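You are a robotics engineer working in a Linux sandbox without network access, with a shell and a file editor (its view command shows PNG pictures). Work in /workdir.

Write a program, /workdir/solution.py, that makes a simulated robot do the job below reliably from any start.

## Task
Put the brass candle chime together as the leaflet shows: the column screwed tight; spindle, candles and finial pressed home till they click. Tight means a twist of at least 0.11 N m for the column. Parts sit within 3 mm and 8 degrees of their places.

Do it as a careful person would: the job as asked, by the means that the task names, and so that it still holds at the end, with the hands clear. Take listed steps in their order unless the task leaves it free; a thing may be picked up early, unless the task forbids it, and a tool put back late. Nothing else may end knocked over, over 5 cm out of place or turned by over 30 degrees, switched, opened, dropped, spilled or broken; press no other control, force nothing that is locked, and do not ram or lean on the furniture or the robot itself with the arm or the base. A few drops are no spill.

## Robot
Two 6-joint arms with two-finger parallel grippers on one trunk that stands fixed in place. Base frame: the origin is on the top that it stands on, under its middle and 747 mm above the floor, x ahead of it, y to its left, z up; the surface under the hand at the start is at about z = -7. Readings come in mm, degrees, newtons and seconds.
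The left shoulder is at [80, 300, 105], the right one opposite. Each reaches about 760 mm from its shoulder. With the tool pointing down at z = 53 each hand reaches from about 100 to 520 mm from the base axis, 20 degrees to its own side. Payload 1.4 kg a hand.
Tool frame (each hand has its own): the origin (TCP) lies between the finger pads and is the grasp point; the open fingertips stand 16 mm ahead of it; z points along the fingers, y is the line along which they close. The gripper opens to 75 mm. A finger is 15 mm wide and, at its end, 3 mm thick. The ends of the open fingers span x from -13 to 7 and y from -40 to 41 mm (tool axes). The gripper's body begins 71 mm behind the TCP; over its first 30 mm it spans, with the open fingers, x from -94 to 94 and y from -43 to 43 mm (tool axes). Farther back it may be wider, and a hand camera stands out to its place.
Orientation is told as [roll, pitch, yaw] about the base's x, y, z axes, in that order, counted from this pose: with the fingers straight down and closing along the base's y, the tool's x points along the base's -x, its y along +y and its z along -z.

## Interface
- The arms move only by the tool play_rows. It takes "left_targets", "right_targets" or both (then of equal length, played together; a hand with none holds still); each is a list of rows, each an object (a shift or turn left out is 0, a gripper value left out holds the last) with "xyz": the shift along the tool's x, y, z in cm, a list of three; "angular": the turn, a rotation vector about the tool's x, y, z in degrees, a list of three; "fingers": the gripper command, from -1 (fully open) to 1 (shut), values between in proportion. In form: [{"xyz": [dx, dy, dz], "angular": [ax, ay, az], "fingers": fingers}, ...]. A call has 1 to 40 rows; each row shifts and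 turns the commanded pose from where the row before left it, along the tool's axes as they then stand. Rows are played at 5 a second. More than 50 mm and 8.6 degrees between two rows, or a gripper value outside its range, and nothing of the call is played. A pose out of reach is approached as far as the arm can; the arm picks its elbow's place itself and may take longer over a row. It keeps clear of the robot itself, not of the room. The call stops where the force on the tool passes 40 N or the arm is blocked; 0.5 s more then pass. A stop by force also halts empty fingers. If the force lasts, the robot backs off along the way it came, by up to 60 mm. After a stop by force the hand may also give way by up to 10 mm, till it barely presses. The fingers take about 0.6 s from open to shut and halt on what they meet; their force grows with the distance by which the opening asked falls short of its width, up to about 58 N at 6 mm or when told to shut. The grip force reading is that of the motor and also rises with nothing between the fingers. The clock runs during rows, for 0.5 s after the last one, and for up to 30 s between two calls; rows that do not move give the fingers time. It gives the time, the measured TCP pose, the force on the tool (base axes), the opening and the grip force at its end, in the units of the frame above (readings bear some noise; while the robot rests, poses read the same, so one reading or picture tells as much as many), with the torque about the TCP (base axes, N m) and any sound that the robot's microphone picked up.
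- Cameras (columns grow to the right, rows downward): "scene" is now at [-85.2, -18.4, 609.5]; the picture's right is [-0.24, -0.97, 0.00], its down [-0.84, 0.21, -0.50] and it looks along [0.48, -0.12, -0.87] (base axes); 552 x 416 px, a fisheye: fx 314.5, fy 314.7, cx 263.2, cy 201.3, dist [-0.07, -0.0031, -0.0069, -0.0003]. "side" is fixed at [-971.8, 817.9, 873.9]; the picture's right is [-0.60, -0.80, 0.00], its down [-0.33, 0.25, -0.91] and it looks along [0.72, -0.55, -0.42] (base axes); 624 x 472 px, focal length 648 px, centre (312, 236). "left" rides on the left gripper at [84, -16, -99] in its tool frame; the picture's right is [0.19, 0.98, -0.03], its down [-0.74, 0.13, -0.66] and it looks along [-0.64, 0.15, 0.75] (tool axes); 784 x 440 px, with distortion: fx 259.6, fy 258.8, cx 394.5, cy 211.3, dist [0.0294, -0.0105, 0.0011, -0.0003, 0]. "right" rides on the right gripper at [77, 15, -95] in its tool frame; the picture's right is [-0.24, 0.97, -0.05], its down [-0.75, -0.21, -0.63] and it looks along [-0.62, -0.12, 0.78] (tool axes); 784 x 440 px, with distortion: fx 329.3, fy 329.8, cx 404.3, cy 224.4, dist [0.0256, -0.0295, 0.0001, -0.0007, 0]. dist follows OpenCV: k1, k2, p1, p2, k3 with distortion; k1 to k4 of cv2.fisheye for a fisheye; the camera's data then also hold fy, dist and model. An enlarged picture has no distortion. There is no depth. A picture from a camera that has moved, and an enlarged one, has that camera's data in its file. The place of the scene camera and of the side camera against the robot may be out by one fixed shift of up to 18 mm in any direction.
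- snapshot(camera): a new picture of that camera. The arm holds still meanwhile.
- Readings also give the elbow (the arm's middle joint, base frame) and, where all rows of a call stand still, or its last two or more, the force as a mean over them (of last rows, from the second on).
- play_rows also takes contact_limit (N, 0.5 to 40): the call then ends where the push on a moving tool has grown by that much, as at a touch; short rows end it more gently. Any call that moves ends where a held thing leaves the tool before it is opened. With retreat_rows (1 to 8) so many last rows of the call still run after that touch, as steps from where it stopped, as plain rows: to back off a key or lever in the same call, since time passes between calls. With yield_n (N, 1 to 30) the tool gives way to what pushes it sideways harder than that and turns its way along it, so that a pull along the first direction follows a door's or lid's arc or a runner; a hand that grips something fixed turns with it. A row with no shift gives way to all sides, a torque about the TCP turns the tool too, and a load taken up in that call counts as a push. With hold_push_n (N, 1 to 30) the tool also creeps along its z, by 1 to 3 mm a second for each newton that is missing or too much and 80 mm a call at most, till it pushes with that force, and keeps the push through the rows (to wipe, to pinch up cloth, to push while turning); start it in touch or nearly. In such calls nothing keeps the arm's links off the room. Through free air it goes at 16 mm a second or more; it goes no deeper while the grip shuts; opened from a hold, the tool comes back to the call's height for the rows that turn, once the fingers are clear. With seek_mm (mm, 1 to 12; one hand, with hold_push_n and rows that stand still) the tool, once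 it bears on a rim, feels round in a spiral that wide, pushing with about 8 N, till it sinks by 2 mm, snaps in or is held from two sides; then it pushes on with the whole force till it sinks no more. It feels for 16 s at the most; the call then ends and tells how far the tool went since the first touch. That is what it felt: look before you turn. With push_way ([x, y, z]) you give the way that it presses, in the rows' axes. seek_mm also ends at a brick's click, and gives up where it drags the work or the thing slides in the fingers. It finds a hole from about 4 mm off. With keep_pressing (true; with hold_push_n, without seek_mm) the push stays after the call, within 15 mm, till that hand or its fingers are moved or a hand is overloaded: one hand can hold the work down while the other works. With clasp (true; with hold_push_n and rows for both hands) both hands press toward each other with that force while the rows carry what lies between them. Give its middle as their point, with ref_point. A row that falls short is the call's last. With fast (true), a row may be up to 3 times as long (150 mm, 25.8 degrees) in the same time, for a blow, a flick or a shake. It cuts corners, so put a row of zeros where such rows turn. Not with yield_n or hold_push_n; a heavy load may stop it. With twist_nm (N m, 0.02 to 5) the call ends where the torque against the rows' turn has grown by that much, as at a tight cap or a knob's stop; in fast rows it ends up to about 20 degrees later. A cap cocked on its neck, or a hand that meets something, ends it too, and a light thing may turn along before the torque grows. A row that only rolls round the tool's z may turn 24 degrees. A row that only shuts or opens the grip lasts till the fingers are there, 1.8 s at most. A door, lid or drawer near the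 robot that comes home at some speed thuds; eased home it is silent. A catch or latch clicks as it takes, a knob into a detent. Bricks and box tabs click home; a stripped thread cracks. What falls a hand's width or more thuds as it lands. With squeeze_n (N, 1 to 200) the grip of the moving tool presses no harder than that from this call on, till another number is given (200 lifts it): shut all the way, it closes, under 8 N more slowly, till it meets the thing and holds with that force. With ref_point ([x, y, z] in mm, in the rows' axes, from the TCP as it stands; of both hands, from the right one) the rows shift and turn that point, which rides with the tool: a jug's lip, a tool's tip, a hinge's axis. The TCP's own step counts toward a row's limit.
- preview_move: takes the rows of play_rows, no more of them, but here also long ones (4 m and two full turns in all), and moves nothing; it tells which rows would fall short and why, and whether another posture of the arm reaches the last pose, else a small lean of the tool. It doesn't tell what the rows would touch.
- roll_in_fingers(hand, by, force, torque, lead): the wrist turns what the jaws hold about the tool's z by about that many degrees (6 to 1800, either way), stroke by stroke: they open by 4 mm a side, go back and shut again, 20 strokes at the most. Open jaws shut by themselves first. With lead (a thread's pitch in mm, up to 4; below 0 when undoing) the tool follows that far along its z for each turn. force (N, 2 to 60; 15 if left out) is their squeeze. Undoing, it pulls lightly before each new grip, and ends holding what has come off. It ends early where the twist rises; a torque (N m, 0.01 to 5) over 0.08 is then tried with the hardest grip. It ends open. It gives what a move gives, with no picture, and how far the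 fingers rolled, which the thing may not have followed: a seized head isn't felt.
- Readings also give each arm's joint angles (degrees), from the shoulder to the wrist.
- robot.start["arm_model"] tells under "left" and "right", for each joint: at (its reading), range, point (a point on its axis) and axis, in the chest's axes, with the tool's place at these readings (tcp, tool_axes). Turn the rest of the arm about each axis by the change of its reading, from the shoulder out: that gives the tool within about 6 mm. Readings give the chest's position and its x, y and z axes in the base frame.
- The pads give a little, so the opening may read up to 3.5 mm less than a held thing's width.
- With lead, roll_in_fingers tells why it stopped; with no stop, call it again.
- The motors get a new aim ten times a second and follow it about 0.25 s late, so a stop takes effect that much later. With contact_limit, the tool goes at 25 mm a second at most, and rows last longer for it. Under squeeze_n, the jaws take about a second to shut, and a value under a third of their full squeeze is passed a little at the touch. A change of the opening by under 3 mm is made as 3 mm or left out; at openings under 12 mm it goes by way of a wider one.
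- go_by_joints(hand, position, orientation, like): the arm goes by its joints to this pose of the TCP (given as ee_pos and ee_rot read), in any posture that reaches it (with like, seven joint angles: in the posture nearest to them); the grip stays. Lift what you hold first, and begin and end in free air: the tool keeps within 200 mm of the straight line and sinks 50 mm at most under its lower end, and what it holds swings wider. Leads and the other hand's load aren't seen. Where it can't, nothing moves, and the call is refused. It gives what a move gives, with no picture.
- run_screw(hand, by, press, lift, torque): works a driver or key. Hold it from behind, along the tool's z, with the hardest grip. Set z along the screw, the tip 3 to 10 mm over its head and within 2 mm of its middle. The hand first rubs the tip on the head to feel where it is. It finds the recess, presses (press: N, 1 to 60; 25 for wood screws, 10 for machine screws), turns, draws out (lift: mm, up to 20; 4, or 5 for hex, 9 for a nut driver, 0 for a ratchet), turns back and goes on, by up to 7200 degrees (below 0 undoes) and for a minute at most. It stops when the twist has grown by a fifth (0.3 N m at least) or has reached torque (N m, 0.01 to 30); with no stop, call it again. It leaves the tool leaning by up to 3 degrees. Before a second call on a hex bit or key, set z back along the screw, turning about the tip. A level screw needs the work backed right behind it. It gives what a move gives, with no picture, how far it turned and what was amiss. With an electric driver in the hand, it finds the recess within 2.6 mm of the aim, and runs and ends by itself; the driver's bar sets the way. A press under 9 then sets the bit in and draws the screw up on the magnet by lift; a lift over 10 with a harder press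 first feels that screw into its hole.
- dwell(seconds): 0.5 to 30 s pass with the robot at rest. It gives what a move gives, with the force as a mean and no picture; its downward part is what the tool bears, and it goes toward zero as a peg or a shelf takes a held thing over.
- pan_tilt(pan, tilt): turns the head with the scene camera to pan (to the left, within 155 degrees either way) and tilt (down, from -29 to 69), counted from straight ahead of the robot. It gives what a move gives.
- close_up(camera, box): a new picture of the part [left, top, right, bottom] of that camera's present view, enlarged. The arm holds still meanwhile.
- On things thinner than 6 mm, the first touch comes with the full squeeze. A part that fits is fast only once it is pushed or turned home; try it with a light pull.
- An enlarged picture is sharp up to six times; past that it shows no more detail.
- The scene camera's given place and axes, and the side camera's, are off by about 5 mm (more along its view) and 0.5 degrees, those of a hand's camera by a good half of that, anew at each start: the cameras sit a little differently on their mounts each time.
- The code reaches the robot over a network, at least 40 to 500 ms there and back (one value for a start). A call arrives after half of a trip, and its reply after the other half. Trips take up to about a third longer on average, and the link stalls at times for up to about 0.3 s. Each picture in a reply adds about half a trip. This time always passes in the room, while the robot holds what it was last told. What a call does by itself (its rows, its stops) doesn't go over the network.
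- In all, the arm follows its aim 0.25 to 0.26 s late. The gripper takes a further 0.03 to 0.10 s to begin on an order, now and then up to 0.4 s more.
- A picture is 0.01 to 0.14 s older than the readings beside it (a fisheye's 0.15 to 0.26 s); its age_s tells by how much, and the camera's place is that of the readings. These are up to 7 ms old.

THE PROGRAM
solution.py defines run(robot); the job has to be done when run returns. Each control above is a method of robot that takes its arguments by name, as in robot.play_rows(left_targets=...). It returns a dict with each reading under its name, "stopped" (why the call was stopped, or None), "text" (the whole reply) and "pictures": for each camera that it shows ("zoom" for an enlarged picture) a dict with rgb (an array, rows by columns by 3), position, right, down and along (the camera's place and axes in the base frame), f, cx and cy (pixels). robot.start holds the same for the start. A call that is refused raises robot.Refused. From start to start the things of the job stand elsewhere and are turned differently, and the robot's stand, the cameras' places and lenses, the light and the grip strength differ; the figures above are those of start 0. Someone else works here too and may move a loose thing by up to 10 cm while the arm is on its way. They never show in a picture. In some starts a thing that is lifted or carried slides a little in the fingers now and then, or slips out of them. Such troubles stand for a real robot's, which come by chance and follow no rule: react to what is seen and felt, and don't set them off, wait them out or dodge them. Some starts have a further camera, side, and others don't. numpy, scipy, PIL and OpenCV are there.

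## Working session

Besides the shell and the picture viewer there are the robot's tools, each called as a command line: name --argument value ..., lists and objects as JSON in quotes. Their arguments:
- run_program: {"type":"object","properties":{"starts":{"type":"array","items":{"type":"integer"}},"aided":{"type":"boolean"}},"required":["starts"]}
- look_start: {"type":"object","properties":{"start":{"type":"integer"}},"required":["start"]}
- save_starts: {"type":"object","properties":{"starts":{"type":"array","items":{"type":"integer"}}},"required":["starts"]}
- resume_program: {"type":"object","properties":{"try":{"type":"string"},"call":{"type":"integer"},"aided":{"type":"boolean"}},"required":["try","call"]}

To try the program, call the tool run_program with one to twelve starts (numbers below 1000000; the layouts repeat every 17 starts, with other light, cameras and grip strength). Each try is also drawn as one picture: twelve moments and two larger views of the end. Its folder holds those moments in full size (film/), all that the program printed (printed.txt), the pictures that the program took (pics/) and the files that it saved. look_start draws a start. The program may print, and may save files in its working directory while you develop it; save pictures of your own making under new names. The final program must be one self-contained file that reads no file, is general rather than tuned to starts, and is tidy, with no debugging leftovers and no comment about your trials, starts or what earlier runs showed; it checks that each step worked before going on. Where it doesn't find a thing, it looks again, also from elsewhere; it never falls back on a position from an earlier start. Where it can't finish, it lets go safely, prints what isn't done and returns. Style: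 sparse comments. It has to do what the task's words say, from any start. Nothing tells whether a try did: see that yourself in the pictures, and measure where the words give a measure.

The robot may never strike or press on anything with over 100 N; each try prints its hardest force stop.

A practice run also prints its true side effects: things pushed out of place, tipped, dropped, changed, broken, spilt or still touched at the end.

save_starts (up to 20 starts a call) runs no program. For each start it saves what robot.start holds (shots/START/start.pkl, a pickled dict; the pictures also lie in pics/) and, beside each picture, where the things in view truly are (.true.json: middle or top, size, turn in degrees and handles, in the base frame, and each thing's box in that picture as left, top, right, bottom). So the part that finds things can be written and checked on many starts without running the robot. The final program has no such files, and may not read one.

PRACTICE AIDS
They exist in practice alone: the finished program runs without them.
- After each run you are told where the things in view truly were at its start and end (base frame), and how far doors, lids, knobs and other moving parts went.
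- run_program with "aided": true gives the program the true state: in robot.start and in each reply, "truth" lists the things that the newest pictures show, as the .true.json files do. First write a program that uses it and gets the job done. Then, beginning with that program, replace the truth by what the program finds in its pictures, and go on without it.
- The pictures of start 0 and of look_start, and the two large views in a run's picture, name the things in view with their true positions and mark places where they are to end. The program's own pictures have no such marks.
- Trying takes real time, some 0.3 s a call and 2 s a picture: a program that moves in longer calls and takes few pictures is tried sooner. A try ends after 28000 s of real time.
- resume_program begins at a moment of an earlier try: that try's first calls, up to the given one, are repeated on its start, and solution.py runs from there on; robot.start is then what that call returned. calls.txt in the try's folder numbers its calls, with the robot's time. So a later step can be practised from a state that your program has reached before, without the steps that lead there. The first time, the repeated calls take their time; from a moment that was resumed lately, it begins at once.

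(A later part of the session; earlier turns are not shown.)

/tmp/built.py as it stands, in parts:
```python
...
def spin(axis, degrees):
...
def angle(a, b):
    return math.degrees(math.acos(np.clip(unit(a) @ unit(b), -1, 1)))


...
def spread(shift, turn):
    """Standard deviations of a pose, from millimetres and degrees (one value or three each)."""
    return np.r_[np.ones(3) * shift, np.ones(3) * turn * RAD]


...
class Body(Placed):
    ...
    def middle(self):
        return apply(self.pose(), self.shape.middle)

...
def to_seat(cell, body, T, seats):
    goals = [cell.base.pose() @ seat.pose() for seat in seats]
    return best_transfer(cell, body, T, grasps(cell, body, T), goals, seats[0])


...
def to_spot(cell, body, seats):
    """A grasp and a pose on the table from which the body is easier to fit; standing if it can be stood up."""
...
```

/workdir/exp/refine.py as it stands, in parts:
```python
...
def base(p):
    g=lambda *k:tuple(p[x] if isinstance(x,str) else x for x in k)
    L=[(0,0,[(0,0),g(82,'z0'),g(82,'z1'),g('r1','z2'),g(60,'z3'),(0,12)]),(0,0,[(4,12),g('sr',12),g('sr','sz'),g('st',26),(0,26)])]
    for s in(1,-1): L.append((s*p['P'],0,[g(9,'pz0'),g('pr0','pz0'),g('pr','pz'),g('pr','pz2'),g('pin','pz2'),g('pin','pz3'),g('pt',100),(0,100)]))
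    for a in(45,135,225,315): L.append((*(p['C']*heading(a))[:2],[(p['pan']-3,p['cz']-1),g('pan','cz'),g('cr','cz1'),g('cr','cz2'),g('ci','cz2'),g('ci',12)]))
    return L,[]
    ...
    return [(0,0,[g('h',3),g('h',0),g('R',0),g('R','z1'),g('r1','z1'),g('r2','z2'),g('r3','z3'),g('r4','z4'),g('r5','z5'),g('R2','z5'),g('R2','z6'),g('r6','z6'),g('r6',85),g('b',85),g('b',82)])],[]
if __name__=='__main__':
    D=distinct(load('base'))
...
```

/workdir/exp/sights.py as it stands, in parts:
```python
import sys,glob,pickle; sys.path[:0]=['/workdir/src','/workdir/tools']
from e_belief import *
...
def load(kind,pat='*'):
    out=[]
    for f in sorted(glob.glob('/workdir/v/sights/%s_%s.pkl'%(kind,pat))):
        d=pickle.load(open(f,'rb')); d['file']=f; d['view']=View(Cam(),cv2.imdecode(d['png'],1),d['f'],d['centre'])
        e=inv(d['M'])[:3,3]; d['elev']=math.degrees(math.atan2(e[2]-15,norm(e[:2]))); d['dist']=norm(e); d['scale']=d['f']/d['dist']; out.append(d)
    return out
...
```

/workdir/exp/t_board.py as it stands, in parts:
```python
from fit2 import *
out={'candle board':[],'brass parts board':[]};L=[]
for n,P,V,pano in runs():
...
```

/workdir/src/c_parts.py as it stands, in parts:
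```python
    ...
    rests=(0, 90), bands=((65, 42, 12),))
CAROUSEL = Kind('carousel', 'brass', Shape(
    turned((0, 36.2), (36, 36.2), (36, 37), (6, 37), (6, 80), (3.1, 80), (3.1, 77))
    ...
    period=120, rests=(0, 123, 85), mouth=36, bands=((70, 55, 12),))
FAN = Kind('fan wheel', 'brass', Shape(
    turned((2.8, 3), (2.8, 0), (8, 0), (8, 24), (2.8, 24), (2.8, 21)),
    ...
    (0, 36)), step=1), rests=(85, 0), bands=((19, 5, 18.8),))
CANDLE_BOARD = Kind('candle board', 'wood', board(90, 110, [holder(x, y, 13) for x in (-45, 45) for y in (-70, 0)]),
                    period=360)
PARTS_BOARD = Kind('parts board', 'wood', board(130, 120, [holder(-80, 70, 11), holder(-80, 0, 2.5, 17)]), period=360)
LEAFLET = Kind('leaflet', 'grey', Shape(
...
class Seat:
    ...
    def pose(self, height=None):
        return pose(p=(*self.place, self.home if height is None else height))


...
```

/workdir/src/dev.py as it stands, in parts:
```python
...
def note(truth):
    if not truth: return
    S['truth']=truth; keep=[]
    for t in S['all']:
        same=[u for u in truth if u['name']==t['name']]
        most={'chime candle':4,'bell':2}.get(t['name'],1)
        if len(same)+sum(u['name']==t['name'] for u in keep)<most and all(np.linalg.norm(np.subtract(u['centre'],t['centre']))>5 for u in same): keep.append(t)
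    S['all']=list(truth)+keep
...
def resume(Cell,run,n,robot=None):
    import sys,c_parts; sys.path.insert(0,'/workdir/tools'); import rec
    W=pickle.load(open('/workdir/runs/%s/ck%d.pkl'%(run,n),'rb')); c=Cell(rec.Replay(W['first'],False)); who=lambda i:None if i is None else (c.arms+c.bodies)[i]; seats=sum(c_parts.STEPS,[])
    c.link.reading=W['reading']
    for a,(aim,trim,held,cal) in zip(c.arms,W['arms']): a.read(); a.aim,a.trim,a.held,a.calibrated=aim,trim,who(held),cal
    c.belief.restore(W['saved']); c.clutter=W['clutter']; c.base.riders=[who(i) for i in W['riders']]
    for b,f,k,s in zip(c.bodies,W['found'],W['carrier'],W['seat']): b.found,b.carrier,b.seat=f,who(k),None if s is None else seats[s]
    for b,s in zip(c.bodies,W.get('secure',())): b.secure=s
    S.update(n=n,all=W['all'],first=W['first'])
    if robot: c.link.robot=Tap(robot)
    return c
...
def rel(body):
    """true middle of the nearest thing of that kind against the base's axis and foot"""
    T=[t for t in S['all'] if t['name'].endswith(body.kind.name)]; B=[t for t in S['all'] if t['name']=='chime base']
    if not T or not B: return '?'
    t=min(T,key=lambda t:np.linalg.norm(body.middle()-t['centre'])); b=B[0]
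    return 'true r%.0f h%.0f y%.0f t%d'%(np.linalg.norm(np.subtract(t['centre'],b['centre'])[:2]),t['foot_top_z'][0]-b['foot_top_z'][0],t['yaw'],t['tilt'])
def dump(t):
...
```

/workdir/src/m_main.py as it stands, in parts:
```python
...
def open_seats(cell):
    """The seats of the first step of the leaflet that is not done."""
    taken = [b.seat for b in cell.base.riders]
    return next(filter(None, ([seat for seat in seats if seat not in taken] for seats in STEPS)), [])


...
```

```bash
cd /workdir && ls runs/*/world.pkl | tr '\n' ' ' | sed 's/runs.//g; s/.world.pkl//g'; cat > exp/t_plan.py <<'E'
import sys; sys.path[:0]=['/workdir/src','/workdir/tools']
from m_main import *; import m_main,rec,pickle,glob,time,json
dev.S['out']='/tmp'
NAMES={'base':'chime base','leaflet':'leaflet','parts board':'brass parts board','candle board':'candle board','fan wheel':'fan wheel','carousel':'boat carousel','column':'column','candle':'chime candle','finial':'finial','bell':'bell','spindle':'spindle'}
def world(layout):
    """calibrated arms from one run, things as surveyed in an old run of that layout, moved to their true middles"""
    c=dev.resume(Cell,'034_start30',59)
    run=[r for r in sorted(glob.glob('/workdir/runs/*/world.pkl')) if int(r.split('start')[1].split('/')[0])%17==layout]
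    T={}
    for f in sorted(glob.glob(f'/workdir/shots/{layout}/pics/*.true.json')):
        for t in json.load(open(f))['things']: T[(t['name'],tuple(t.get('centre',[0])))]=t
    T=list(T.values()); W=pickle.load(open(run[-1],'rb')) if run else None; c.clutter=W['clutter'] if W else np.zeros((0,3))
    old=W and [v for v in W['saved'][0] if v.ndim==2]; rng=np.random.default_rng(layout)
    for b in c.bodies:
        t=next((t for t in T if t['name']==NAMES[b.kind.name]),None)
        if t is None: print('no truth',b.kind.name); continue
        T.remove(t); R=spin(2,t['yaw'])[:3,:3]; p=np.array(t['centre'])
        if b.kind is LEAFLET: R=spin(2,t['yaw']+90)[:3,:3]; p=p-R[:,0]*20
        if b.kind is CANDLE: p=p+2.9*UP
        near=old and min(old,key=lambda v:norm(v[:3,3]-p)+.5*abs(angle(v[:3,2],UP)-t['tilt']))
        if (t['tilt']>5 or b.kind is LEAFLET) and old and norm(near[:3,3]-p)<30: R=near[:3,:3]; p=np.r_[near[:2,3],p[2]] if b.kind is LEAFLET else p
        elif t['tilt']>5: R=(spin(2,rng.uniform(0,360))@spin(1,t['tilt']))[:3,:3]
        if b.kind.colour=='wood': p[2]=t['foot_top_z'][0]+b.shape.middle[2]
        b.put(pose(R,p)@pose(p=-b.shape.middle),spread(1,1))
    return c
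def fix(c,b,seat): b.put(c.base.pose()@seat.pose(),spread(.1,.1),c.base); b.seat=seat; b.secure=True; c.base.riders.append(b)
def solve(c,B,seats):
    t0=time.process_time(); s=B[0].kind.name[:3]+' '
    for _ in range(3):
        (cost,g,k),b=min([(to_seat(c,b,b.pose(),seats),b) for b in B],key=lambda e:e[0][0])
        if g: break
        cost,g,goal=to_spot(c,b,seats)
        if not g: break
        s+='%s%d>%s%s '%(g.arm.side[0],g.slant,'stand' if goal[2,2]>.9 else 'LAY',goal[:2,3].astype(int)); b.put(goal,spread(1,1)); g=None
    s+='%s%d(%.0f)'%(g.arm.side[0],g.slant,cost) if g else 'NONE'; dt=time.process_time()-t0
    return b,k,s+' %.0fs'%dt*int(dt>8),cost if g else 99
if __name__=='__main__':
  for L in map(int,sys.argv[1:]):
    c=world(L); out=[]
    while seats:=open_seats(c):
        b,k,s,cost=solve(c,[b for b in c.all(seats[0].kind) if not b.fitted],seats)
        if cost>6 or '>' in s: out.append(s)
        fix(c,b,seats[k or 0])
    print(L,'; '.join(out),flush=True)
E
(timeout 560 python3 exp/t_plan.py 0 1 2 3 4 5 6 7 > /tmp/a1.txt 2>&1 &  timeout 560 python3 exp/t_plan.py 8 9 10 11 12 13 14 15 16 > /tmp/a2.txt 2>&1; wait); cat /tmp/a1.txt /tmp/a2.txt
```

```text
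011_start23 011_start24 011_start29 011_start32 0 col r62(7); fin r90(17)
1 col r100>LAY[ 224 -139] l-46(3); fin l62(10)
2 col l-54(6); fin r82(11)
no truth carousel
3 col r72(10); fin r62(10)
4 col r115>LAY[160 -81] l-46(5); fin r-115>LAY[ 193 -457] r-54(10)
5 col r-54(10); fin NONE
6 col NONE; fin r72(10)
7 col r-36(9); fin r62(11)
8 col l-54(6); fin r62(9)
9 col r72(18); fin NONE
10 fin r-54(9)
11 fin l-46(8)
12 col r-90>LAY[ 223 -180] r62(6); car NONE; fin r62(10)
13 col r-72(13); fin r115>LAY[176 -16] l-46(8)
14 col r90>LAY[ 350 -237] l-46(4); fin NONE
15 fin r82(14)
16 col l-90>LAY[472 322] l-46(4); fin r-46(8)
```

```bash
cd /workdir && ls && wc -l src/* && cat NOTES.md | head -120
```

```text
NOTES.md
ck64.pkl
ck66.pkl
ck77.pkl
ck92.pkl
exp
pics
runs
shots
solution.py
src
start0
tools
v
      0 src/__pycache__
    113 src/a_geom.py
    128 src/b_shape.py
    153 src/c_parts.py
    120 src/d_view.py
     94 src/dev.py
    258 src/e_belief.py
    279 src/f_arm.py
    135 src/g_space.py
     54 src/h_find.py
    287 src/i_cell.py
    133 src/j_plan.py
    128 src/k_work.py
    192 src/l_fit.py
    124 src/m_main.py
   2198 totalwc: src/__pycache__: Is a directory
```

```bash
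cd /workdir && cat src/a_geom.py src/b_shape.py src/c_parts.py
```

```text
"""Puts the brass candle chime together with two arms, guided by their cameras and the head's."""
import itertools
import math
import re
from dataclasses import dataclass
from functools import cached_property

import cv2
import numpy as np
from scipy import ndimage
from scipy.linalg import block_diag
from scipy.sparse.csgraph import dijkstra
from scipy.spatial import ConvexHull, cKDTree
from scipy.spatial.transform import Rotation

X, Y, UP = np.eye(3)
RAD = math.pi / 180
norm = np.linalg.norm


# ---------------------------------------------------------------- geometry

def unit(v):
    v = np.asarray(v, float)
    return v / np.maximum(norm(v, axis=-1, keepdims=True), 1e-12)


def rot(vector):
    return cv2.Rodrigues(np.asarray(vector, float))[0]


def rotvec(R):
    return Rotation.from_matrix(R).as_rotvec()


def pose(R=None, p=(0, 0, 0)):
    T = np.eye(4)
    if R is not None:
        T[:3, :3] = R
    T[:3, 3] = p
    return T


def spin(axis, degrees):
    a = np.asarray(degrees, float) * RAD
    T = np.zeros((*a.shape, 4, 4))
    i, j = (axis + 1) % 3, (axis + 2) % 3
    T[..., axis, axis] = T[..., 3, 3] = 1
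    T[..., i, i] = T[..., j, j] = np.cos(a)
    T[..., j, i] = np.sin(a)
    T[..., i, j] = -T[..., j, i]
    return T


def inv(T):
    return pose(T[:3, :3].T, -T[:3, :3].T @ T[:3, 3])


def apply(T, points):
    return np.asarray(points, float) @ T[:3, :3].T + T[:3, 3]


def shifted(T, shift):
    return pose(T[:3, :3], T[:3, 3] + shift)


def nudged(T, step):
    """T shifted by step[:3] and turned about its own origin by step[3:], both in base axes."""
    return pose(rot(step[3:]) @ T[:3, :3], T[:3, 3] + step[:3])


def offset(T, origin):
    return np.r_[T[:3, 3] - origin[:3, 3], rotvec(T[:3, :3] @ origin[:3, :3].T)]


def line(a, b, step):
    gap = offset(b, a)
    count = int(max(norm(gap[:3]), 150 * norm(gap[3:])) / step) + 1
    return np.array([nudged(a, gap * (k + 1) / count) for k in range(count)])


def angle(a, b):
    return math.degrees(math.acos(np.clip(unit(a) @ unit(b), -1, 1)))


def swing(a, b):
    """The least turn that takes direction a to b."""
    return rot(unit(np.cross(a, b)) * angle(a, b) * RAD)


def backed(T, distance):
    return T @ pose(p=-distance * UP)


def raised(T, height):
    return pose(p=height * UP) @ T


def realigned(T, true):
    """The pose true, turned about its own axis to be as like T as may be."""
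    return pose(swing(T[:3, 2], true[:3, 2]) @ T[:3, :3], true[:3, 3])


def frame(z, x=X):
    z = unit(z)
    if norm(np.cross(z, x)) < 1e-3:
        x = np.roll(z, 1) * (1, -1, 1) + 0.1 * Y
    y = unit(np.cross(z, x))
    return np.column_stack([np.cross(y, z), y, z])


def heading(degrees):
    return np.array([math.cos(degrees * RAD), math.sin(degrees * RAD), 0.0])
from a_geom import *  # DEV


# ---------------------------------------------------------------- solids and their outlines

def hull(points):
    planes = ConvexHull(np.asarray(points, float)).equations
    return np.unique(planes.round(5), axis=0)


def box(x, y, z):
    return np.array(list(itertools.product(x, y, z)), float)


def ring(radius, z, count):
    a = (np.arange(count) + 0.5) * 2 * math.pi / count
    return np.column_stack([radius * np.cos(a), radius * np.sin(a), np.full(count, float(z))])


def between(a, b, step):
    count = max(1, round(norm(np.subtract(b, a)) / step))
    return np.linspace(a, b, 2 * count + 1)[1::2]


def thinned(points, size):
    return points[np.unique(np.round(points / size), axis=0, return_index=True)[1]]


class Shape:
    """A solid of turned profiles [(x, y, [(r, z), ...])], flat polygons, convex blocks and bare edges."""

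    def __init__(self, lathes=(), plates=(), blocks=(), wires=(), step=1.5):
        edges, sides, cones, skin = [np.zeros((0, 14))], [], [], []
        for x, y, profile in lathes:
            profile, at = np.array(profile, float), np.array([x, y, 0.0])
            along = unit(np.diff(profile, axis=0))
            out = along[:, ::-1] * (1, -1)
            for a, b, n in zip(profile, profile[1:], out):
                for r, z in between(a, b, 1.5 * step):
                    skin.append(at + ring(r, z, int(4 + 3 * r / step)))
                if b[1] > a[1]:
                    cones.append([x, y, *a, *b])
                    sides += [[x, y, *p, *n, way] for p in between(a, b, step) for way in (1, -1)]
            for (r, z), n1, n2, ahead in zip(profile[1:], out, out[1:], along[1:]):
                radial = ring(1, 0, int(np.clip(2 * math.pi * r / step, 12, 90)))
                flags = np.tile([ahead @ n1 < 0, n1 @ n2 < 0.65], (len(radial), 1))
                edges.append(np.hstack([at + r * radial + z * UP, np.cross(UP, radial),
                                        n1[0] * radial + n1[1] * UP, n2[0] * radial + n2[1] * UP, flags]))
        self.blocks = [hull(b) for b in blocks]
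        self.corners = np.vstack([np.zeros((0, 3)), *blocks])
        for corners, planes in zip(blocks, self.blocks):
            chords = np.vstack([corners] + [between(a, b, 12) for a, b in itertools.combinations(corners, 2)])
            skin.append(thinned(chords[(chords @ planes[:, :3].T + planes[:, 3]).max(1) > -1], 14))
        for corners in plates:
            corners = np.array(corners, float)
            middle = corners.mean(0)
            face = unit(np.cross(corners[0] - middle, corners[1] - middle))
            self.blocks.append(hull(np.vstack([corners + 0.1 * face, corners - 0.1 * face])))
            for a, b in zip(corners, np.roll(corners, -1, 0)):
                out = 0.001 * unit(np.cross(b - a, face))
                rim = between(a, b, step)
                edges.append([[*p, *unit(b - a), *(out + face), *(out - face), 1, 1] for p in rim])
                skin += [middle + share * (rim[::2] - middle) for share in (0.5, 0.9)] + [[a]]
        for a, b in itertools.chain(*map(itertools.pairwise, wires)):
            across, _, along = frame(np.subtract(b, a)).T
            edges.append([[*p, *along, *across, *-across, 1, 1] for p in between(a, b, step)])
        self.edges, self.sides = np.vstack(edges), np.reshape(sides, (-1, 7))
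        skin = np.vstack([self.corners, self.edges[:, :3], *skin])
        self.cones, self.skin = np.reshape(cones, (-1, 6)), thinned(skin, 2 + 1.5 * step)
        self.middle = (skin.min(0) + skin.max(0)) / 2
        self.radius = norm(skin - self.middle, axis=1).max()
        self.cage = box(*zip(skin.min(0), skin.max(0)))

    @cached_property
    def faces(self):
        most = max(len(b) for b in self.blocks)
        return np.stack([np.resize(b, (most, 4)) for b in self.blocks], 1).astype(np.float32)

    def distance(self, points):
        """No more than each point's distance from the blocks; below 0 inside."""
        faces = self.faces.reshape(-1, 4)
        heights = faces[:, :3] @ points.T.astype(np.float32) + faces[:, 3:]
        return heights.reshape(*self.faces.shape[:2], -1).max(0).min(0)

    def hides(self, points, eye):
        """Which of the points this solid hides from the eye."""
        hidden = np.zeros(len(points), bool)
        d = eye - points
        t = np.clip(((self.middle - points) * d).sum(1) / (d * d).sum(1), 0, 1)
        near = np.flatnonzero(norm(points + t[:, None] * d - self.middle, axis=1) < self.radius)
        if not len(near):
            return hidden
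        p, d = points[near], d[near] + 1e-7
        if len(self.cones):
            x, y, r0, z0, r1, z1 = self.cones.T
            ta, tb = (z0 - p[:, 2:]) / d[:, 2:], (z1 - p[:, 2:]) / d[:, 2:]
            first, last = np.maximum(np.minimum(ta, tb), 0), np.minimum(np.maximum(ta, tb), 1)
            slope = (r1 - r0) / (z1 - z0)
            px, py, r, dr = p[:, :1] - x, p[:, 1:2] - y, r0 + slope * (p[:, 2:] - z0), slope * d[:, 2:]
            a = d[:, :1] ** 2 + d[:, 1:2] ** 2 - dr * dr
            b, c = px * d[:, :1] + py * d[:, 1:2] - r * dr, px * px + py * py - r * r
            t = np.where(a > 0, np.clip(-b / a, first, last), np.where(a * (first + last) + 2 * b > 0, first, last))
            hidden[near] = ((first < last) & ((a * t + 2 * b) * t + c < 0)).any(1)
        for planes in self.blocks:
            if (planes @ (*eye, 1)).max() < 0:
                continue
            rate = d @ planes[:, :3].T
            t = -(p @ planes[:, :3].T + planes[:, 3]) / rate
            hidden[near] |= np.where(rate < 0, t, 0).max(1, initial=0) < np.where(rate > 0, t, 1).min(1, initial=1)
        return hidden

    def outline(self, eye):
        """Points on the edges that the eye sees: place, tangent, outward normal, whether on the rim."""
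        e = self.edges
        sight = eye - e[:, :3]
        f1, f2 = (sight * e[:, 6:9]).sum(1) > 0, (sight * e[:, 9:12]).sum(1) > 0
        rim = (e[:, 12] > 0) & (f1 != f2)
        keep = rim | (e[:, 13] > 0) & f1 & f2
        e, rim = e[keep], rim[keep]
        x, y, r, z, nr, nz, way = self.sides.T
        cos = (nr * r - nz * (eye[2] - z)) / (nr * np.hypot(eye[0] - x, eye[1] - y) + 1e-9)
        a = np.arctan2(eye[1] - y, eye[0] - x) + way * np.arccos(np.clip(cos, -1, 1))
        c, s = np.cos(a), np.sin(a)
        side = np.column_stack([x + r * c, y + r * s, z, -nz * c, -nz * s, nr, nr * c, nr * s, nz])[abs(cos) < 0.98]
        found = np.vstack([np.hstack([e[:, :6], unit(e[:, 6:9] + e[:, 9:12])]), side])
        rim = np.r_[rim, np.ones(len(side), bool)]
        seen = ~self.hides(found[:, :3] + 0.12 * found[:, 6:], eye)
        return found[seen, :3], found[seen, 3:6], found[seen, 6:], rim[seen]
from b_shape import *  # DEV


# ---------------------------------------------------------------- the kit

POSTS = [(54.1, 0), (-54.1, 0)]
CUPS = [(x, y) for x in (44.1, -44.1) for y in (44.1, -44.1)]
PLATE_Z, STUD_Z, CUP_Z, SHOULDER_Z, PIN_Z = 12, 26, 27.6, 85, 100
BOARD_Z = 8
TIGHT_TWIST = 0.11


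def turned(*profile):
    return [(0, 0, profile)]


def around(corners, count):
    return [np.array(corners) @ rot(UP * 2 * math.pi * k / count).T for k in range(count)]


def holder(x, y, radius, top=24):
    return x, y, [(radius + 2, BOARD_Z), (radius, BOARD_Z), (radius, top), (0, top)]


def board(x, y, holders):
    return Shape(holders, wires=[box((x, -x), (y, -y), [BOARD_Z])[[0, 1, 3, 2, 0]]], step=4)


@dataclass(eq=False)
class Kind:
    """A sort of thing; heights count along its axis from its lower end."""
    name: str
    colour: str
    shape: Shape
    period: float = 0       # turn about the axis after which it looks the same; 0 if round
    rests: tuple = (0,)     # tilts in which it may lie, the likeliest first
    mouth: float = 0        # height at which it meets its mate
    bands: tuple = ()       # where to grip: height, lowest height for the fingertips, width
    weight: float = 0.2     # newtons

    @property
    def flat(self):
        return self.shape.radius > 90

    def lean(self, T):
        """By about how many degrees the edge of a board may tip it; what stands tall would fall over."""
        width, _, height = np.ptp(self.shape.cage, axis=0)
        return 0.01 if self.flat else 1 if height * abs(T[2, 2]) > 3 * width else 260 / self.shape.radius

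    def attitudes(self, tilt):
        step = np.clip(420 / self.shape.radius, 2.5, 15)
        yaws = np.arange(0, 360 if tilt % 180 else self.period or 1, step)
        rolls = {0, self.period / 2} if tilt % 180 else {0}
        return [spin(2, yaw) @ spin(1, tilt) @ spin(2, roll) @ pose(p=-self.shape.middle)
                for yaw in yaws for roll in rolls]


BASE = Kind('base', 'brass', Shape(
    turned((0, 0), (82, 0), (82, 7.4), (78.8, 10.4), (0, PLATE_Z))
    + turned((4, PLATE_Z), (2.9, PLATE_Z), (2.9, 24.5), (1.8, STUD_Z), (0, STUD_Z))
    + [(*p, [(9, 11.6), (6.8, 11.6), (3.9, 19.6), (3.9, SHOULDER_Z), (1.9, SHOULDER_Z), (1.9, 97.4), (0.85, PIN_Z),
             (0, PIN_Z)]) for p in POSTS]
    + [(*p, [(13, 11.3), (16, 12.3), (9.3, 12.5), (9.3, CUP_Z), (6.15, CUP_Z), (6.15, PLATE_Z)]) for p in CUPS],
    step=2), period=180)
COLUMN = Kind('column', 'brass', Shape(turned(
    (3.3, 3), (3.3, 0), (11.95, 0), (11.95, 15.6), (10.8, 15.6), (5.8, 24.3), (7.85, 35.4), (6, 45.6), (10.5, 52),
    (12.3, 52), (12.3, 67), (7.45, 67), (7.45, 85), (2.7, 85), (2.7, 82))),
    rests=(89, 0, 180), bands=((77, 69.5, 15), (59.5, 30, 24.6)), weight=2.1)
SPINDLE = Kind('spindle', 'grey', Shape(turned(
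    (0, 0), (1.1, 0), (2.5, 3), (2.5, 18), (7, 18), (7, 31), (6.3, 31.8), (2.5, 31.8), (2.5, 111), (1.1, 114),
    (0, 114))),
    rests=(0, 93), bands=((27, 20.5, 14),))
BELL = Kind('bell', 'grey', Shape(turned(
    (0, 0), (19, 0), (17.6, 7.6), (14.1, 12.1), (10.1, 15.2), (5.9, 16.9), (5.9, 30), (2.3, 30), (2.3, 27)), step=1),
    rests=(0, 115, 180), mouth=14, bands=((25.5, 19.5, 12),))
CANDLE = Kind('candle', 'red', Shape(turned(
    (0, 0), (4.9, 0), (5.9, 2.6), (5.9, 77.8), (1.95, 85), (0.6, 85), (0.6, 90.8), (0, 90.8))),
    rests=(0, 90), bands=((65, 42, 12),))
CAROUSEL = Kind('carousel', 'brass', Shape(
    turned((0, 36.2), (36, 36.2), (36, 37), (6, 37), (6, 80), (3.1, 80), (3.1, 77))
    + [(*30 * heading(a)[:2], [(0, 0), (2.4, 0), (2.4, 5.7), (1, 8), (1, 36)]) for a in (60, 180, 300)],
    around([(29.2, y, z) for y, z in ((-8.5, 37), (8.5, 37), (12.3, 41.6), (-0.8, 61.3), (-12.3, 41.6))], 3)),
    period=120, rests=(0, 123, 85), mouth=36, bands=((70, 55, 12),))
FAN = Kind('fan wheel', 'brass', Shape(
    turned((2.8, 3), (2.8, 0), (8, 0), (8, 24), (2.8, 24), (2.8, 21)),
    around(np.array([(8, -2.6, 0), (56.7, -17.2, 0), (60.9, -15.9, 0), (65.7, -2, 0), (65.7, 2, 0), (60.9, 15.9, 0),
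                     (56.7, 17.2, 0), (8, 2.6, 0)]) @ rot(X * 19.8 * RAD).T + 7.5 * UP, 8), step=2),
    period=45, bands=((19.5, 13.5, 16),))
FINIAL = Kind('finial', 'brass', Shape(turned(
    (2.8, 3), (2.8, 0), (8, 0), (8, 12), (5, 12), (9.4, 17.2), (9.3, 22.7), (6.4, 25.8), (2.9, 29), (1, 36),
    (0, 36)), step=1), rests=(85, 0), bands=((19, 5, 18.8),))
CANDLE_BOARD = Kind('candle board', 'wood', board(90, 110, [holder(x, y, 13) for x in (-45, 45) for y in (-70, 0)]),
                    period=360)
PARTS_BOARD = Kind('parts board', 'wood', board(130, 120, [holder(-80, 70, 11), holder(-80, 0, 2.5, 17)]), period=360)
LEAFLET = Kind('leaflet', 'grey', Shape(
    plates=[[(0, -210, 5), (0, 210, 5), (150, 210, 265), (150, -210, 265)]], step=8), period=360)


@dataclass(eq=False)
class Seat:
    """A part's place on the base; heights are those of its lower end."""
    kind: Kind
    place: tuple
    meet: float             # where it first touches its mate
    home: float
    finish: str

    def pose(self, height=None):
        return pose(p=(*self.place, self.home if height is None else height))


STEPS = [[Seat(COLUMN, (0, 0), STUD_Z, PLATE_Z, 'screw')],
         [Seat(SPINDLE, (0, 0), 97, 79, 'press')],
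         [Seat(BELL, p, 86, 71, 'hang') for p in POSTS],
         [Seat(CANDLE, p, CUP_Z, PLATE_Z, 'press') for p in CUPS],
         [Seat(CAROUSEL, (0, 0), 157, 75, 'hang')],
         [Seat(FAN, (0, 0), 193, 155, 'hang')],
         [Seat(FINIAL, (0, 0), 193, 181.3, 'press')]]


# ---------------------------------------------------------------- the robot's build

JOINTS = [((0, 0, 0), 2), ((20, 0, 0), 1), ((0, 0, 264), 1), ((245, 0, 60), 1), ((74, 0, 0), 2), ((0, 0, 0), 0)]
FLANGE = pose(rot(Y * math.pi / 2), (166.3, 0, -44))
MASSES = np.array([0, 1.47, 0.98, 0.47, 0.4, 0.6])
MASS_CENTRES = np.array([(0, 0, 0), (0, 0, 132), (122, 0, 54), (60, 0, 55), (35, 0, 0), (90, 0, -8)])
STIFFNESS = np.array([80, 80, 80, 10, 10, 10]) * RAD     # N m for each degree that a joint lags
FULL_OPENING = 75


def drum(a, b, radius):
    rim = ring(radius * 1.05, 0, 8) @ frame(np.subtract(b, a)).T
    return np.vstack([rim + a, rim + b])


LINK_BLOCKS = [
    [drum((0, 0, -105), (0, 0, 0), 42), drum((20, -42, 0), (20, 42, 0), 36)],
    [box((-28, 28), (-36, 36), (0, 264)), drum((0, -42, 264), (0, 42, 264), 36)],
    [drum((0, 0, 0), (60, 0, 55), 38), box((50, 245), (-32, 32), (35, 85)), drum((245, -36, 60), (245, 36, 60), 32)],
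    [box((0, 45), (-38, 38), (-20, 85)), drum((72, 0, 35), (72, 0, 100), 32)],
    [drum((-32, 0, 0), (78, 0, 0), 30)]]
FINGER_BLOCKS = [
    np.array([(x, y, z) for z, back, thick in section for x in (back, 5.5) for y in (0, thick)], float)
    for section in ([(16, -9, 2.5), (-14, -37, 7.5)], [(-14, -37, 7.5), (-42, -66, 19)],
                    [(-42, -66, 19), (-58, -98, 25), (-71, -98, 25)])]
JAW_EDGE = np.array([(-15.5, 0, 3.5), (-5.3, 0, 15.2), (5.5, 0, 15.3), (5.5, 3.1, 15.6), (5.5, 6.1, -4)])
OPEN_JAWS = Kind('jaws', 'black', Shape(
    wires=[(JAW_EDGE + FULL_OPENING / 2 * Y) * (1, way, 1) for way in (1, -1)], step=0.8))
PALM_BLOCK = box((-98, 7), (-48, 48), (-92, -66))
FIXED = Shape(blocks=[box((18, 102), (180, 402), (-10, 2)), box((18, 102), (-402, -180), (-10, 2)),
                      drum((0, 0, -10), (0, 0, 55), 54), drum((0, 0, 50), (-70, 0, 330), 34)])
GUARDED = Shape(blocks=[np.vstack([ring(r, z, 10) + (64, way * y, 0) for y in (248, 350)
                                   for r, z in ((80, -10), (78, 15), (68, 45), (40, 70))]) for way in (1, -1)])
```

```bash
cd /workdir && cat src/j_plan.py src/m_main.py
```

```text
from i_cell import *  # DEV


# ---------------------------------------------------------------- choosing grasps

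SPINS = spin(2, np.arange(0, 360, 12))
SLANTS = (0, 12, -12, 24, -24, 36, -36, 46, -46, 54, -54, 62, -62, 72, -72, 82, -82, 90, -90, 100, -100, 115, -115)
HOVER, LIFT, SPARE, HARDEST = 55, 35, 16, 32


@dataclass
class Grasp:
    arm: Arm
    width: float
    slant: float            # between the fingers and the part's axis
    hold: np.ndarray        # the tool's pose in the part's frame
    part: np.ndarray        # that frame, turned about the axis as the hand needs it
    cost: float


def holds_for(band, slant):
    """The tool's poses in the part's frame, from the deepest grip to the shallowest."""
    height, lowest, _ = band
    least = 15.5 - (height - lowest - 5.5 * abs(math.sin(slant * RAD))) / max(math.cos(slant * RAD), 0.1)
    depths = np.unique(np.maximum([5, 9, 11, 13], least * (abs(slant) < 50)))
    return np.array([backed(raised(spin(1, 180 - slant), height), depth) for depth in depths])


def grasps(cell, body, T):
    """For each arm, band and slant, the best way to take the body from the pose T."""
    parts = pose(frame(T[:3, 2], UP), T[:3, 3]) @ SPINS
    spaces = [Space(cell, arm, body, alone=True) for arm in cell.arms]
    for slant, band, space in itertools.product(SLANTS, body.kind.bands, spaces):
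        space.opening, space.load, space.target = band[2] + SPARE, None, apply(T, body.shape.skin)
        holds = holds_for(band, slant)
        tools = (parts @ holds[:, None]).reshape(-1, 4, 4)
        paths = np.stack([tools, backed(tools, 20), backed(tools, HOVER), raised(tools, LIFT)], 1)
        cost, k = space.cheapest(paths, np.repeat(0.7 * np.arange(len(holds)), len(parts)) + 8 * abs(tools[:, 2, 1]))
        if k is not None:
            yield Grasp(space.arm, band[2], slant, holds[k // len(parts)], parts[k % len(parts)], cost)


def turning_grasp(cell, body, drop):
    """The grasp from which a hand can go farthest clockwise round the standing body, and how far that is."""
    parts, found = (body.pose() @ SPINS)[::-1], []
    spaces = [Space(cell, arm, body, alone=True) for arm in cell.arms]
    for slant, band, space in itertools.product((0, 6, -6, 14, -14, 24, -24), body.kind.bands, spaces):
        space.opening, hold = band[2] + SPARE, holds_for(band, slant)[0]
        q = space.arm.solve(np.stack([raised(parts @ hold, h) for h in (-drop, 2)], 1))
        fine = [space.arm.slack(pair).min() > 3 and space.clearance(pair[0], 2) > 12 for pair in q]
        for k, part in enumerate(parts):
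            count = (fine[k:] + fine[:k] + [False]).index(False)
            if count > 2 and space.arm.slack(space.arm.solve(backed(part @ hold, HOVER))) > 1:
                cost = abs(slant) + 15 * space.arm.awkward(np.roll(q, -k, 0)[:count]).max() - 12 * count
                found.append((Grasp(space.arm, band[2], slant, hold, part, cost), 12 * (count - 1)))
    return min(found, key=lambda pair: pair[0].cost, default=(None, 0))


def placing(space, body, local, width, goal, seat=None, bound=math.inf):
    """The cost of lowering a body held at local to the goal, and the goal turned to suit that; None if none does."""
    space.opening, space.load, space.target = width + SPARE * 0.75, apply(local, body.shape.skin), None
    goals, rise = goal @ SPINS, seat.meet - seat.home + 20 if seat else LIFT
    tools = goals @ inv(local)
    extra = 8 * abs(tools[:, 2, 1])
    if seat and seat.finish == 'press':
        q = space.arm.solve(tools)
        give = torques_from(q, HARDEST, local[:3, 3]) / STIFFNESS
        extra += 12 * ramp(space.arm.slack(q - give), 2, -6) + np.nan_to_num(norm(give, axis=1)) / 15
    cost, k = space.cheapest(np.stack([tools, raised(tools, rise / 2), raised(tools, rise)], 1), extra, bound)
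    return cost, None if k is None else goals[k]


def mates_of(cell, seat):
    return [cell.base] + [b for b in cell.base.riders if b.seat.place == seat.place]


def best_transfer(cell, body, T, options, goals, seat=None):
    """The cheapest of these grasps that can bring the body from T to one of the goals: cost, grasp, goal's index."""
    mates = mates_of(cell, seat) if seat else ()
    best, spaces = (math.inf, None, None), {arm: Space(cell, arm, body, mates, alone=True) for arm in cell.arms}
    for grasp in options:
        start = grasp.cost + (grasp.slant / 35) ** 2
        if start - grasp.cost > best[0]:
            break
        for k, goal in enumerate(goals):
            cost, goal = placing(spaces[grasp.arm], body, inv(grasp.part @ grasp.hold) @ T, grasp.width, goal, seat,
                                 best[0] - start)
            if goal is not None:
                best = start + cost, grasp, k
    return best


def to_seat(cell, body, T, seats):
    goals = [cell.base.pose() @ seat.pose() for seat in seats]
    return best_transfer(cell, body, T, grasps(cell, body, T), goals, seats[0])


def free_spots(cell, body):
    """Level places with room round them, the roomiest and nearest to the base first."""
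    grid = table_grid(20, cell.table() + 20).reshape(-1, 3)
    grid = grid[(grid[:, 0] > 140) & (grid[:, 0] < 480) & (abs(grid[:, 1]) < 520)]
    things = [b.skin() for b in cell.bodies if b.known and b is not body] + [FIXED.skin, cell.clutter]
    room = cKDTree(np.vstack(things)[:, :2]).query(grid[:, :2])[0]
    grid[:, 2] = cell.floor(grid)
    costs, spots = 0.12 * abs(norm(grid - cell.base.middle(), axis=1) - 200) - np.minimum(room, 80), []
    for k in np.argsort(costs):
        if room[k] > body.shape.cage[-1, 0] + 18 and all(norm(grid[k] - p) > 70 for p in spots):
            spots.append(grid[k])
    return spots[:14]


def to_spot(cell, body, seats):
    """A grasp and a pose on the table from which the body is easier to fit; standing if it can be stood up."""
    T, spots = body.pose(), free_spots(cell, body)
    options, found = list(grasps(cell, body, T)), []
    for spot in spots if body.kind is not SPINDLE else []:
        cost, grasp, _ = best_transfer(cell, body, T, options, [pose(p=spot)])
        if grasp and (cost := cost + to_seat(cell, body, pose(p=spot), seats)[0]) < math.inf:
            found.append((cost, grasp, pose(p=spot)))
        if len(found) == 4:
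            break
    if not found and angle(body.axis(), UP) > 40:
        tilt = min(body.kind.rests, key=lambda rest: abs(rest - angle(body.axis(), UP)))
        for arm, spot in itertools.product(cell.arms, spots):
            outward = spot - arm.mount[:3, 3]
            goal = pose(frame(UP, -outward), spot) @ spin(1, tilt) @ pose(p=-body.shape.middle)
            goal = raised(goal, spot[2] - apply(goal, body.shape.skin)[:, 2].min())
            cost, grasp, _ = best_transfer(cell, body, T, options, [goal])
            if grasp and (then := next(grasps(cell, body, goal), None)) and abs(then.slant) < tilt - 20:
                found.append((cost + then.cost + (then.slant / 35) ** 2, grasp, goal))
            if len(found) == 4:
                break
    return min(found, key=lambda entry: entry[0], default=(math.inf, None, None))
from l_fit import *  # DEV


# ---------------------------------------------------------------- the job

def open_seats(cell):
    """The seats of the first step of the leaflet that is not done."""
    taken = [b.seat for b in cell.base.riders]
    return next(filter(None, ([seat for seat in seats if seat not in taken] for seats in STEPS)), [])


def fit_load(cell, arm, seat):
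    fitting = Fitting(cell, arm, seat)
    fitting.approach()
    fitting.insert()
    fitting.finish()


def refit(cell, body):
    """Takes hold of a part that sits short of home and pushes it again."""
    grasp = to_seat(cell, body, body.pose(), [body.seat])[1]
    if not grasp:
        raise Setback(f'the {body.kind.name} cannot be gripped where it sits')
    take_hold(cell, body, grasp)
    Fitting(cell, grasp.arm, body.seat).finish()


def relocate(cell, body, seats):
    _, grasp, goal = to_spot(cell, body, seats)
    if not grasp:
        raise Setback(f'the {body.kind.name} cannot be taken up as it lies')
    dev.log('RELOCATE', body.kind.name, grasp.arm.side, grasp.slant, goal[:3, 3], goal[:3, 2])  # DEV
    pick(cell, body, grasp)
    put_down(cell, grasp.arm, goal)


def use_load(cell, arm, seats):
    """Fits the part that is in the hand already, or puts it down if it is held unsuitably."""
    body = arm.held
    look_at_load(cell, arm)
    hold = Grasp(arm, arm.opening, 0, inv(body.local()), pose(), 0)
    if seats[0].kind is body.kind:
        k = best_transfer(cell, body, pose(), [hold], [cell.base.pose() @ s.pose() for s in seats], seats[0])[2]
        if k is not None:
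            return fit_load(cell, arm, seats[k])
    goals = [pose(p=spot) for spot in free_spots(cell, body)]
    k = best_transfer(cell, body, pose(), [hold], goals)[2]
    if k is None:
        raise Setback(f'there is no place for the {body.kind.name}')
    put_down(cell, arm, goals[k])


def advance(cell):
    """Does the next thing that the state of the job calls for."""
    if not all(arm.calibrated for arm in cell.arms):
        if not cell.base.known:
            cell.find_missing(cell.panorama())
        return cell.calibrate(next(arm for arm in cell.arms if not arm.calibrated))
    for body in cell.base.riders:
        if not body.secure:
            if not cell.base.known:
                cell.survey(cell.base)
            return (screw_tight if body.seat.finish == 'screw' else refit)(cell, body)
    seats = open_seats(cell)
    loose = [b for b in cell.all(seats[0].kind) if not b.fitted]
    cell.survey(cell.base, *loose)
    dev.checkpoint(cell, 'next ' + seats[0].kind.name)  # DEV
    for arm in cell.arms:
        if arm.held:
            return use_load(cell, arm, seats)
    plans = []
    for body in loose:
        plans.append((*to_seat(cell, body, body.pose(), seats), body))
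        if plans[-1][0] < 4:
            break
    cost, grasp, k, body = min(plans, key=lambda plan: plan[0])
    if not grasp:
        return relocate(cell, body, seats)
    dev.log('PLAN', body.kind.name, cost, grasp.arm.side, grasp.slant, grasp.width, seats[k].place, dev.off(body))  # DEV
    pick(cell, body, grasp)
    fit_load(cell, grasp.arm, seats[k])


def recover(cell):
    """Gets the hands clear after a setback and notes what has slipped out of them."""
    for arm in cell.arms:
        body = arm.held
        if body and not gripping(arm):
            body.put(body.pose(), spread(30, 30))
            arm.held, body.found = None, False
            arm.open_to(arm.opening + SPARE)
        if Space(cell, arm).clearance(arm.angles()) < 10:
            if arm.held:
                arm.glide(raised(arm.pose(), 20), 5)
            else:
                withdraw(cell, arm, None)


def undone(cell):
    done = [b.seat for b in cell.base.riders if b.secure]
    return [seat.kind.name for seats in STEPS for seat in seats if seat not in done]


def work(cell):
    setbacks = 0
    while undone(cell) and setbacks < 8:
        left = len(undone(cell))
        try:
            if setbacks:
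                recover(cell)
            advance(cell)
        except Setback as setback:
            print('Setback:', setback)
            dev.log('SETBACK', setback)  # DEV
            setbacks += 1
        setbacks *= len(undone(cell)) == left
    if undone(cell):
        print('Not fitted:', ', '.join(undone(cell)))


def run(robot):
    cell = Cell(robot)
    cell.rise()
    work(cell)
```

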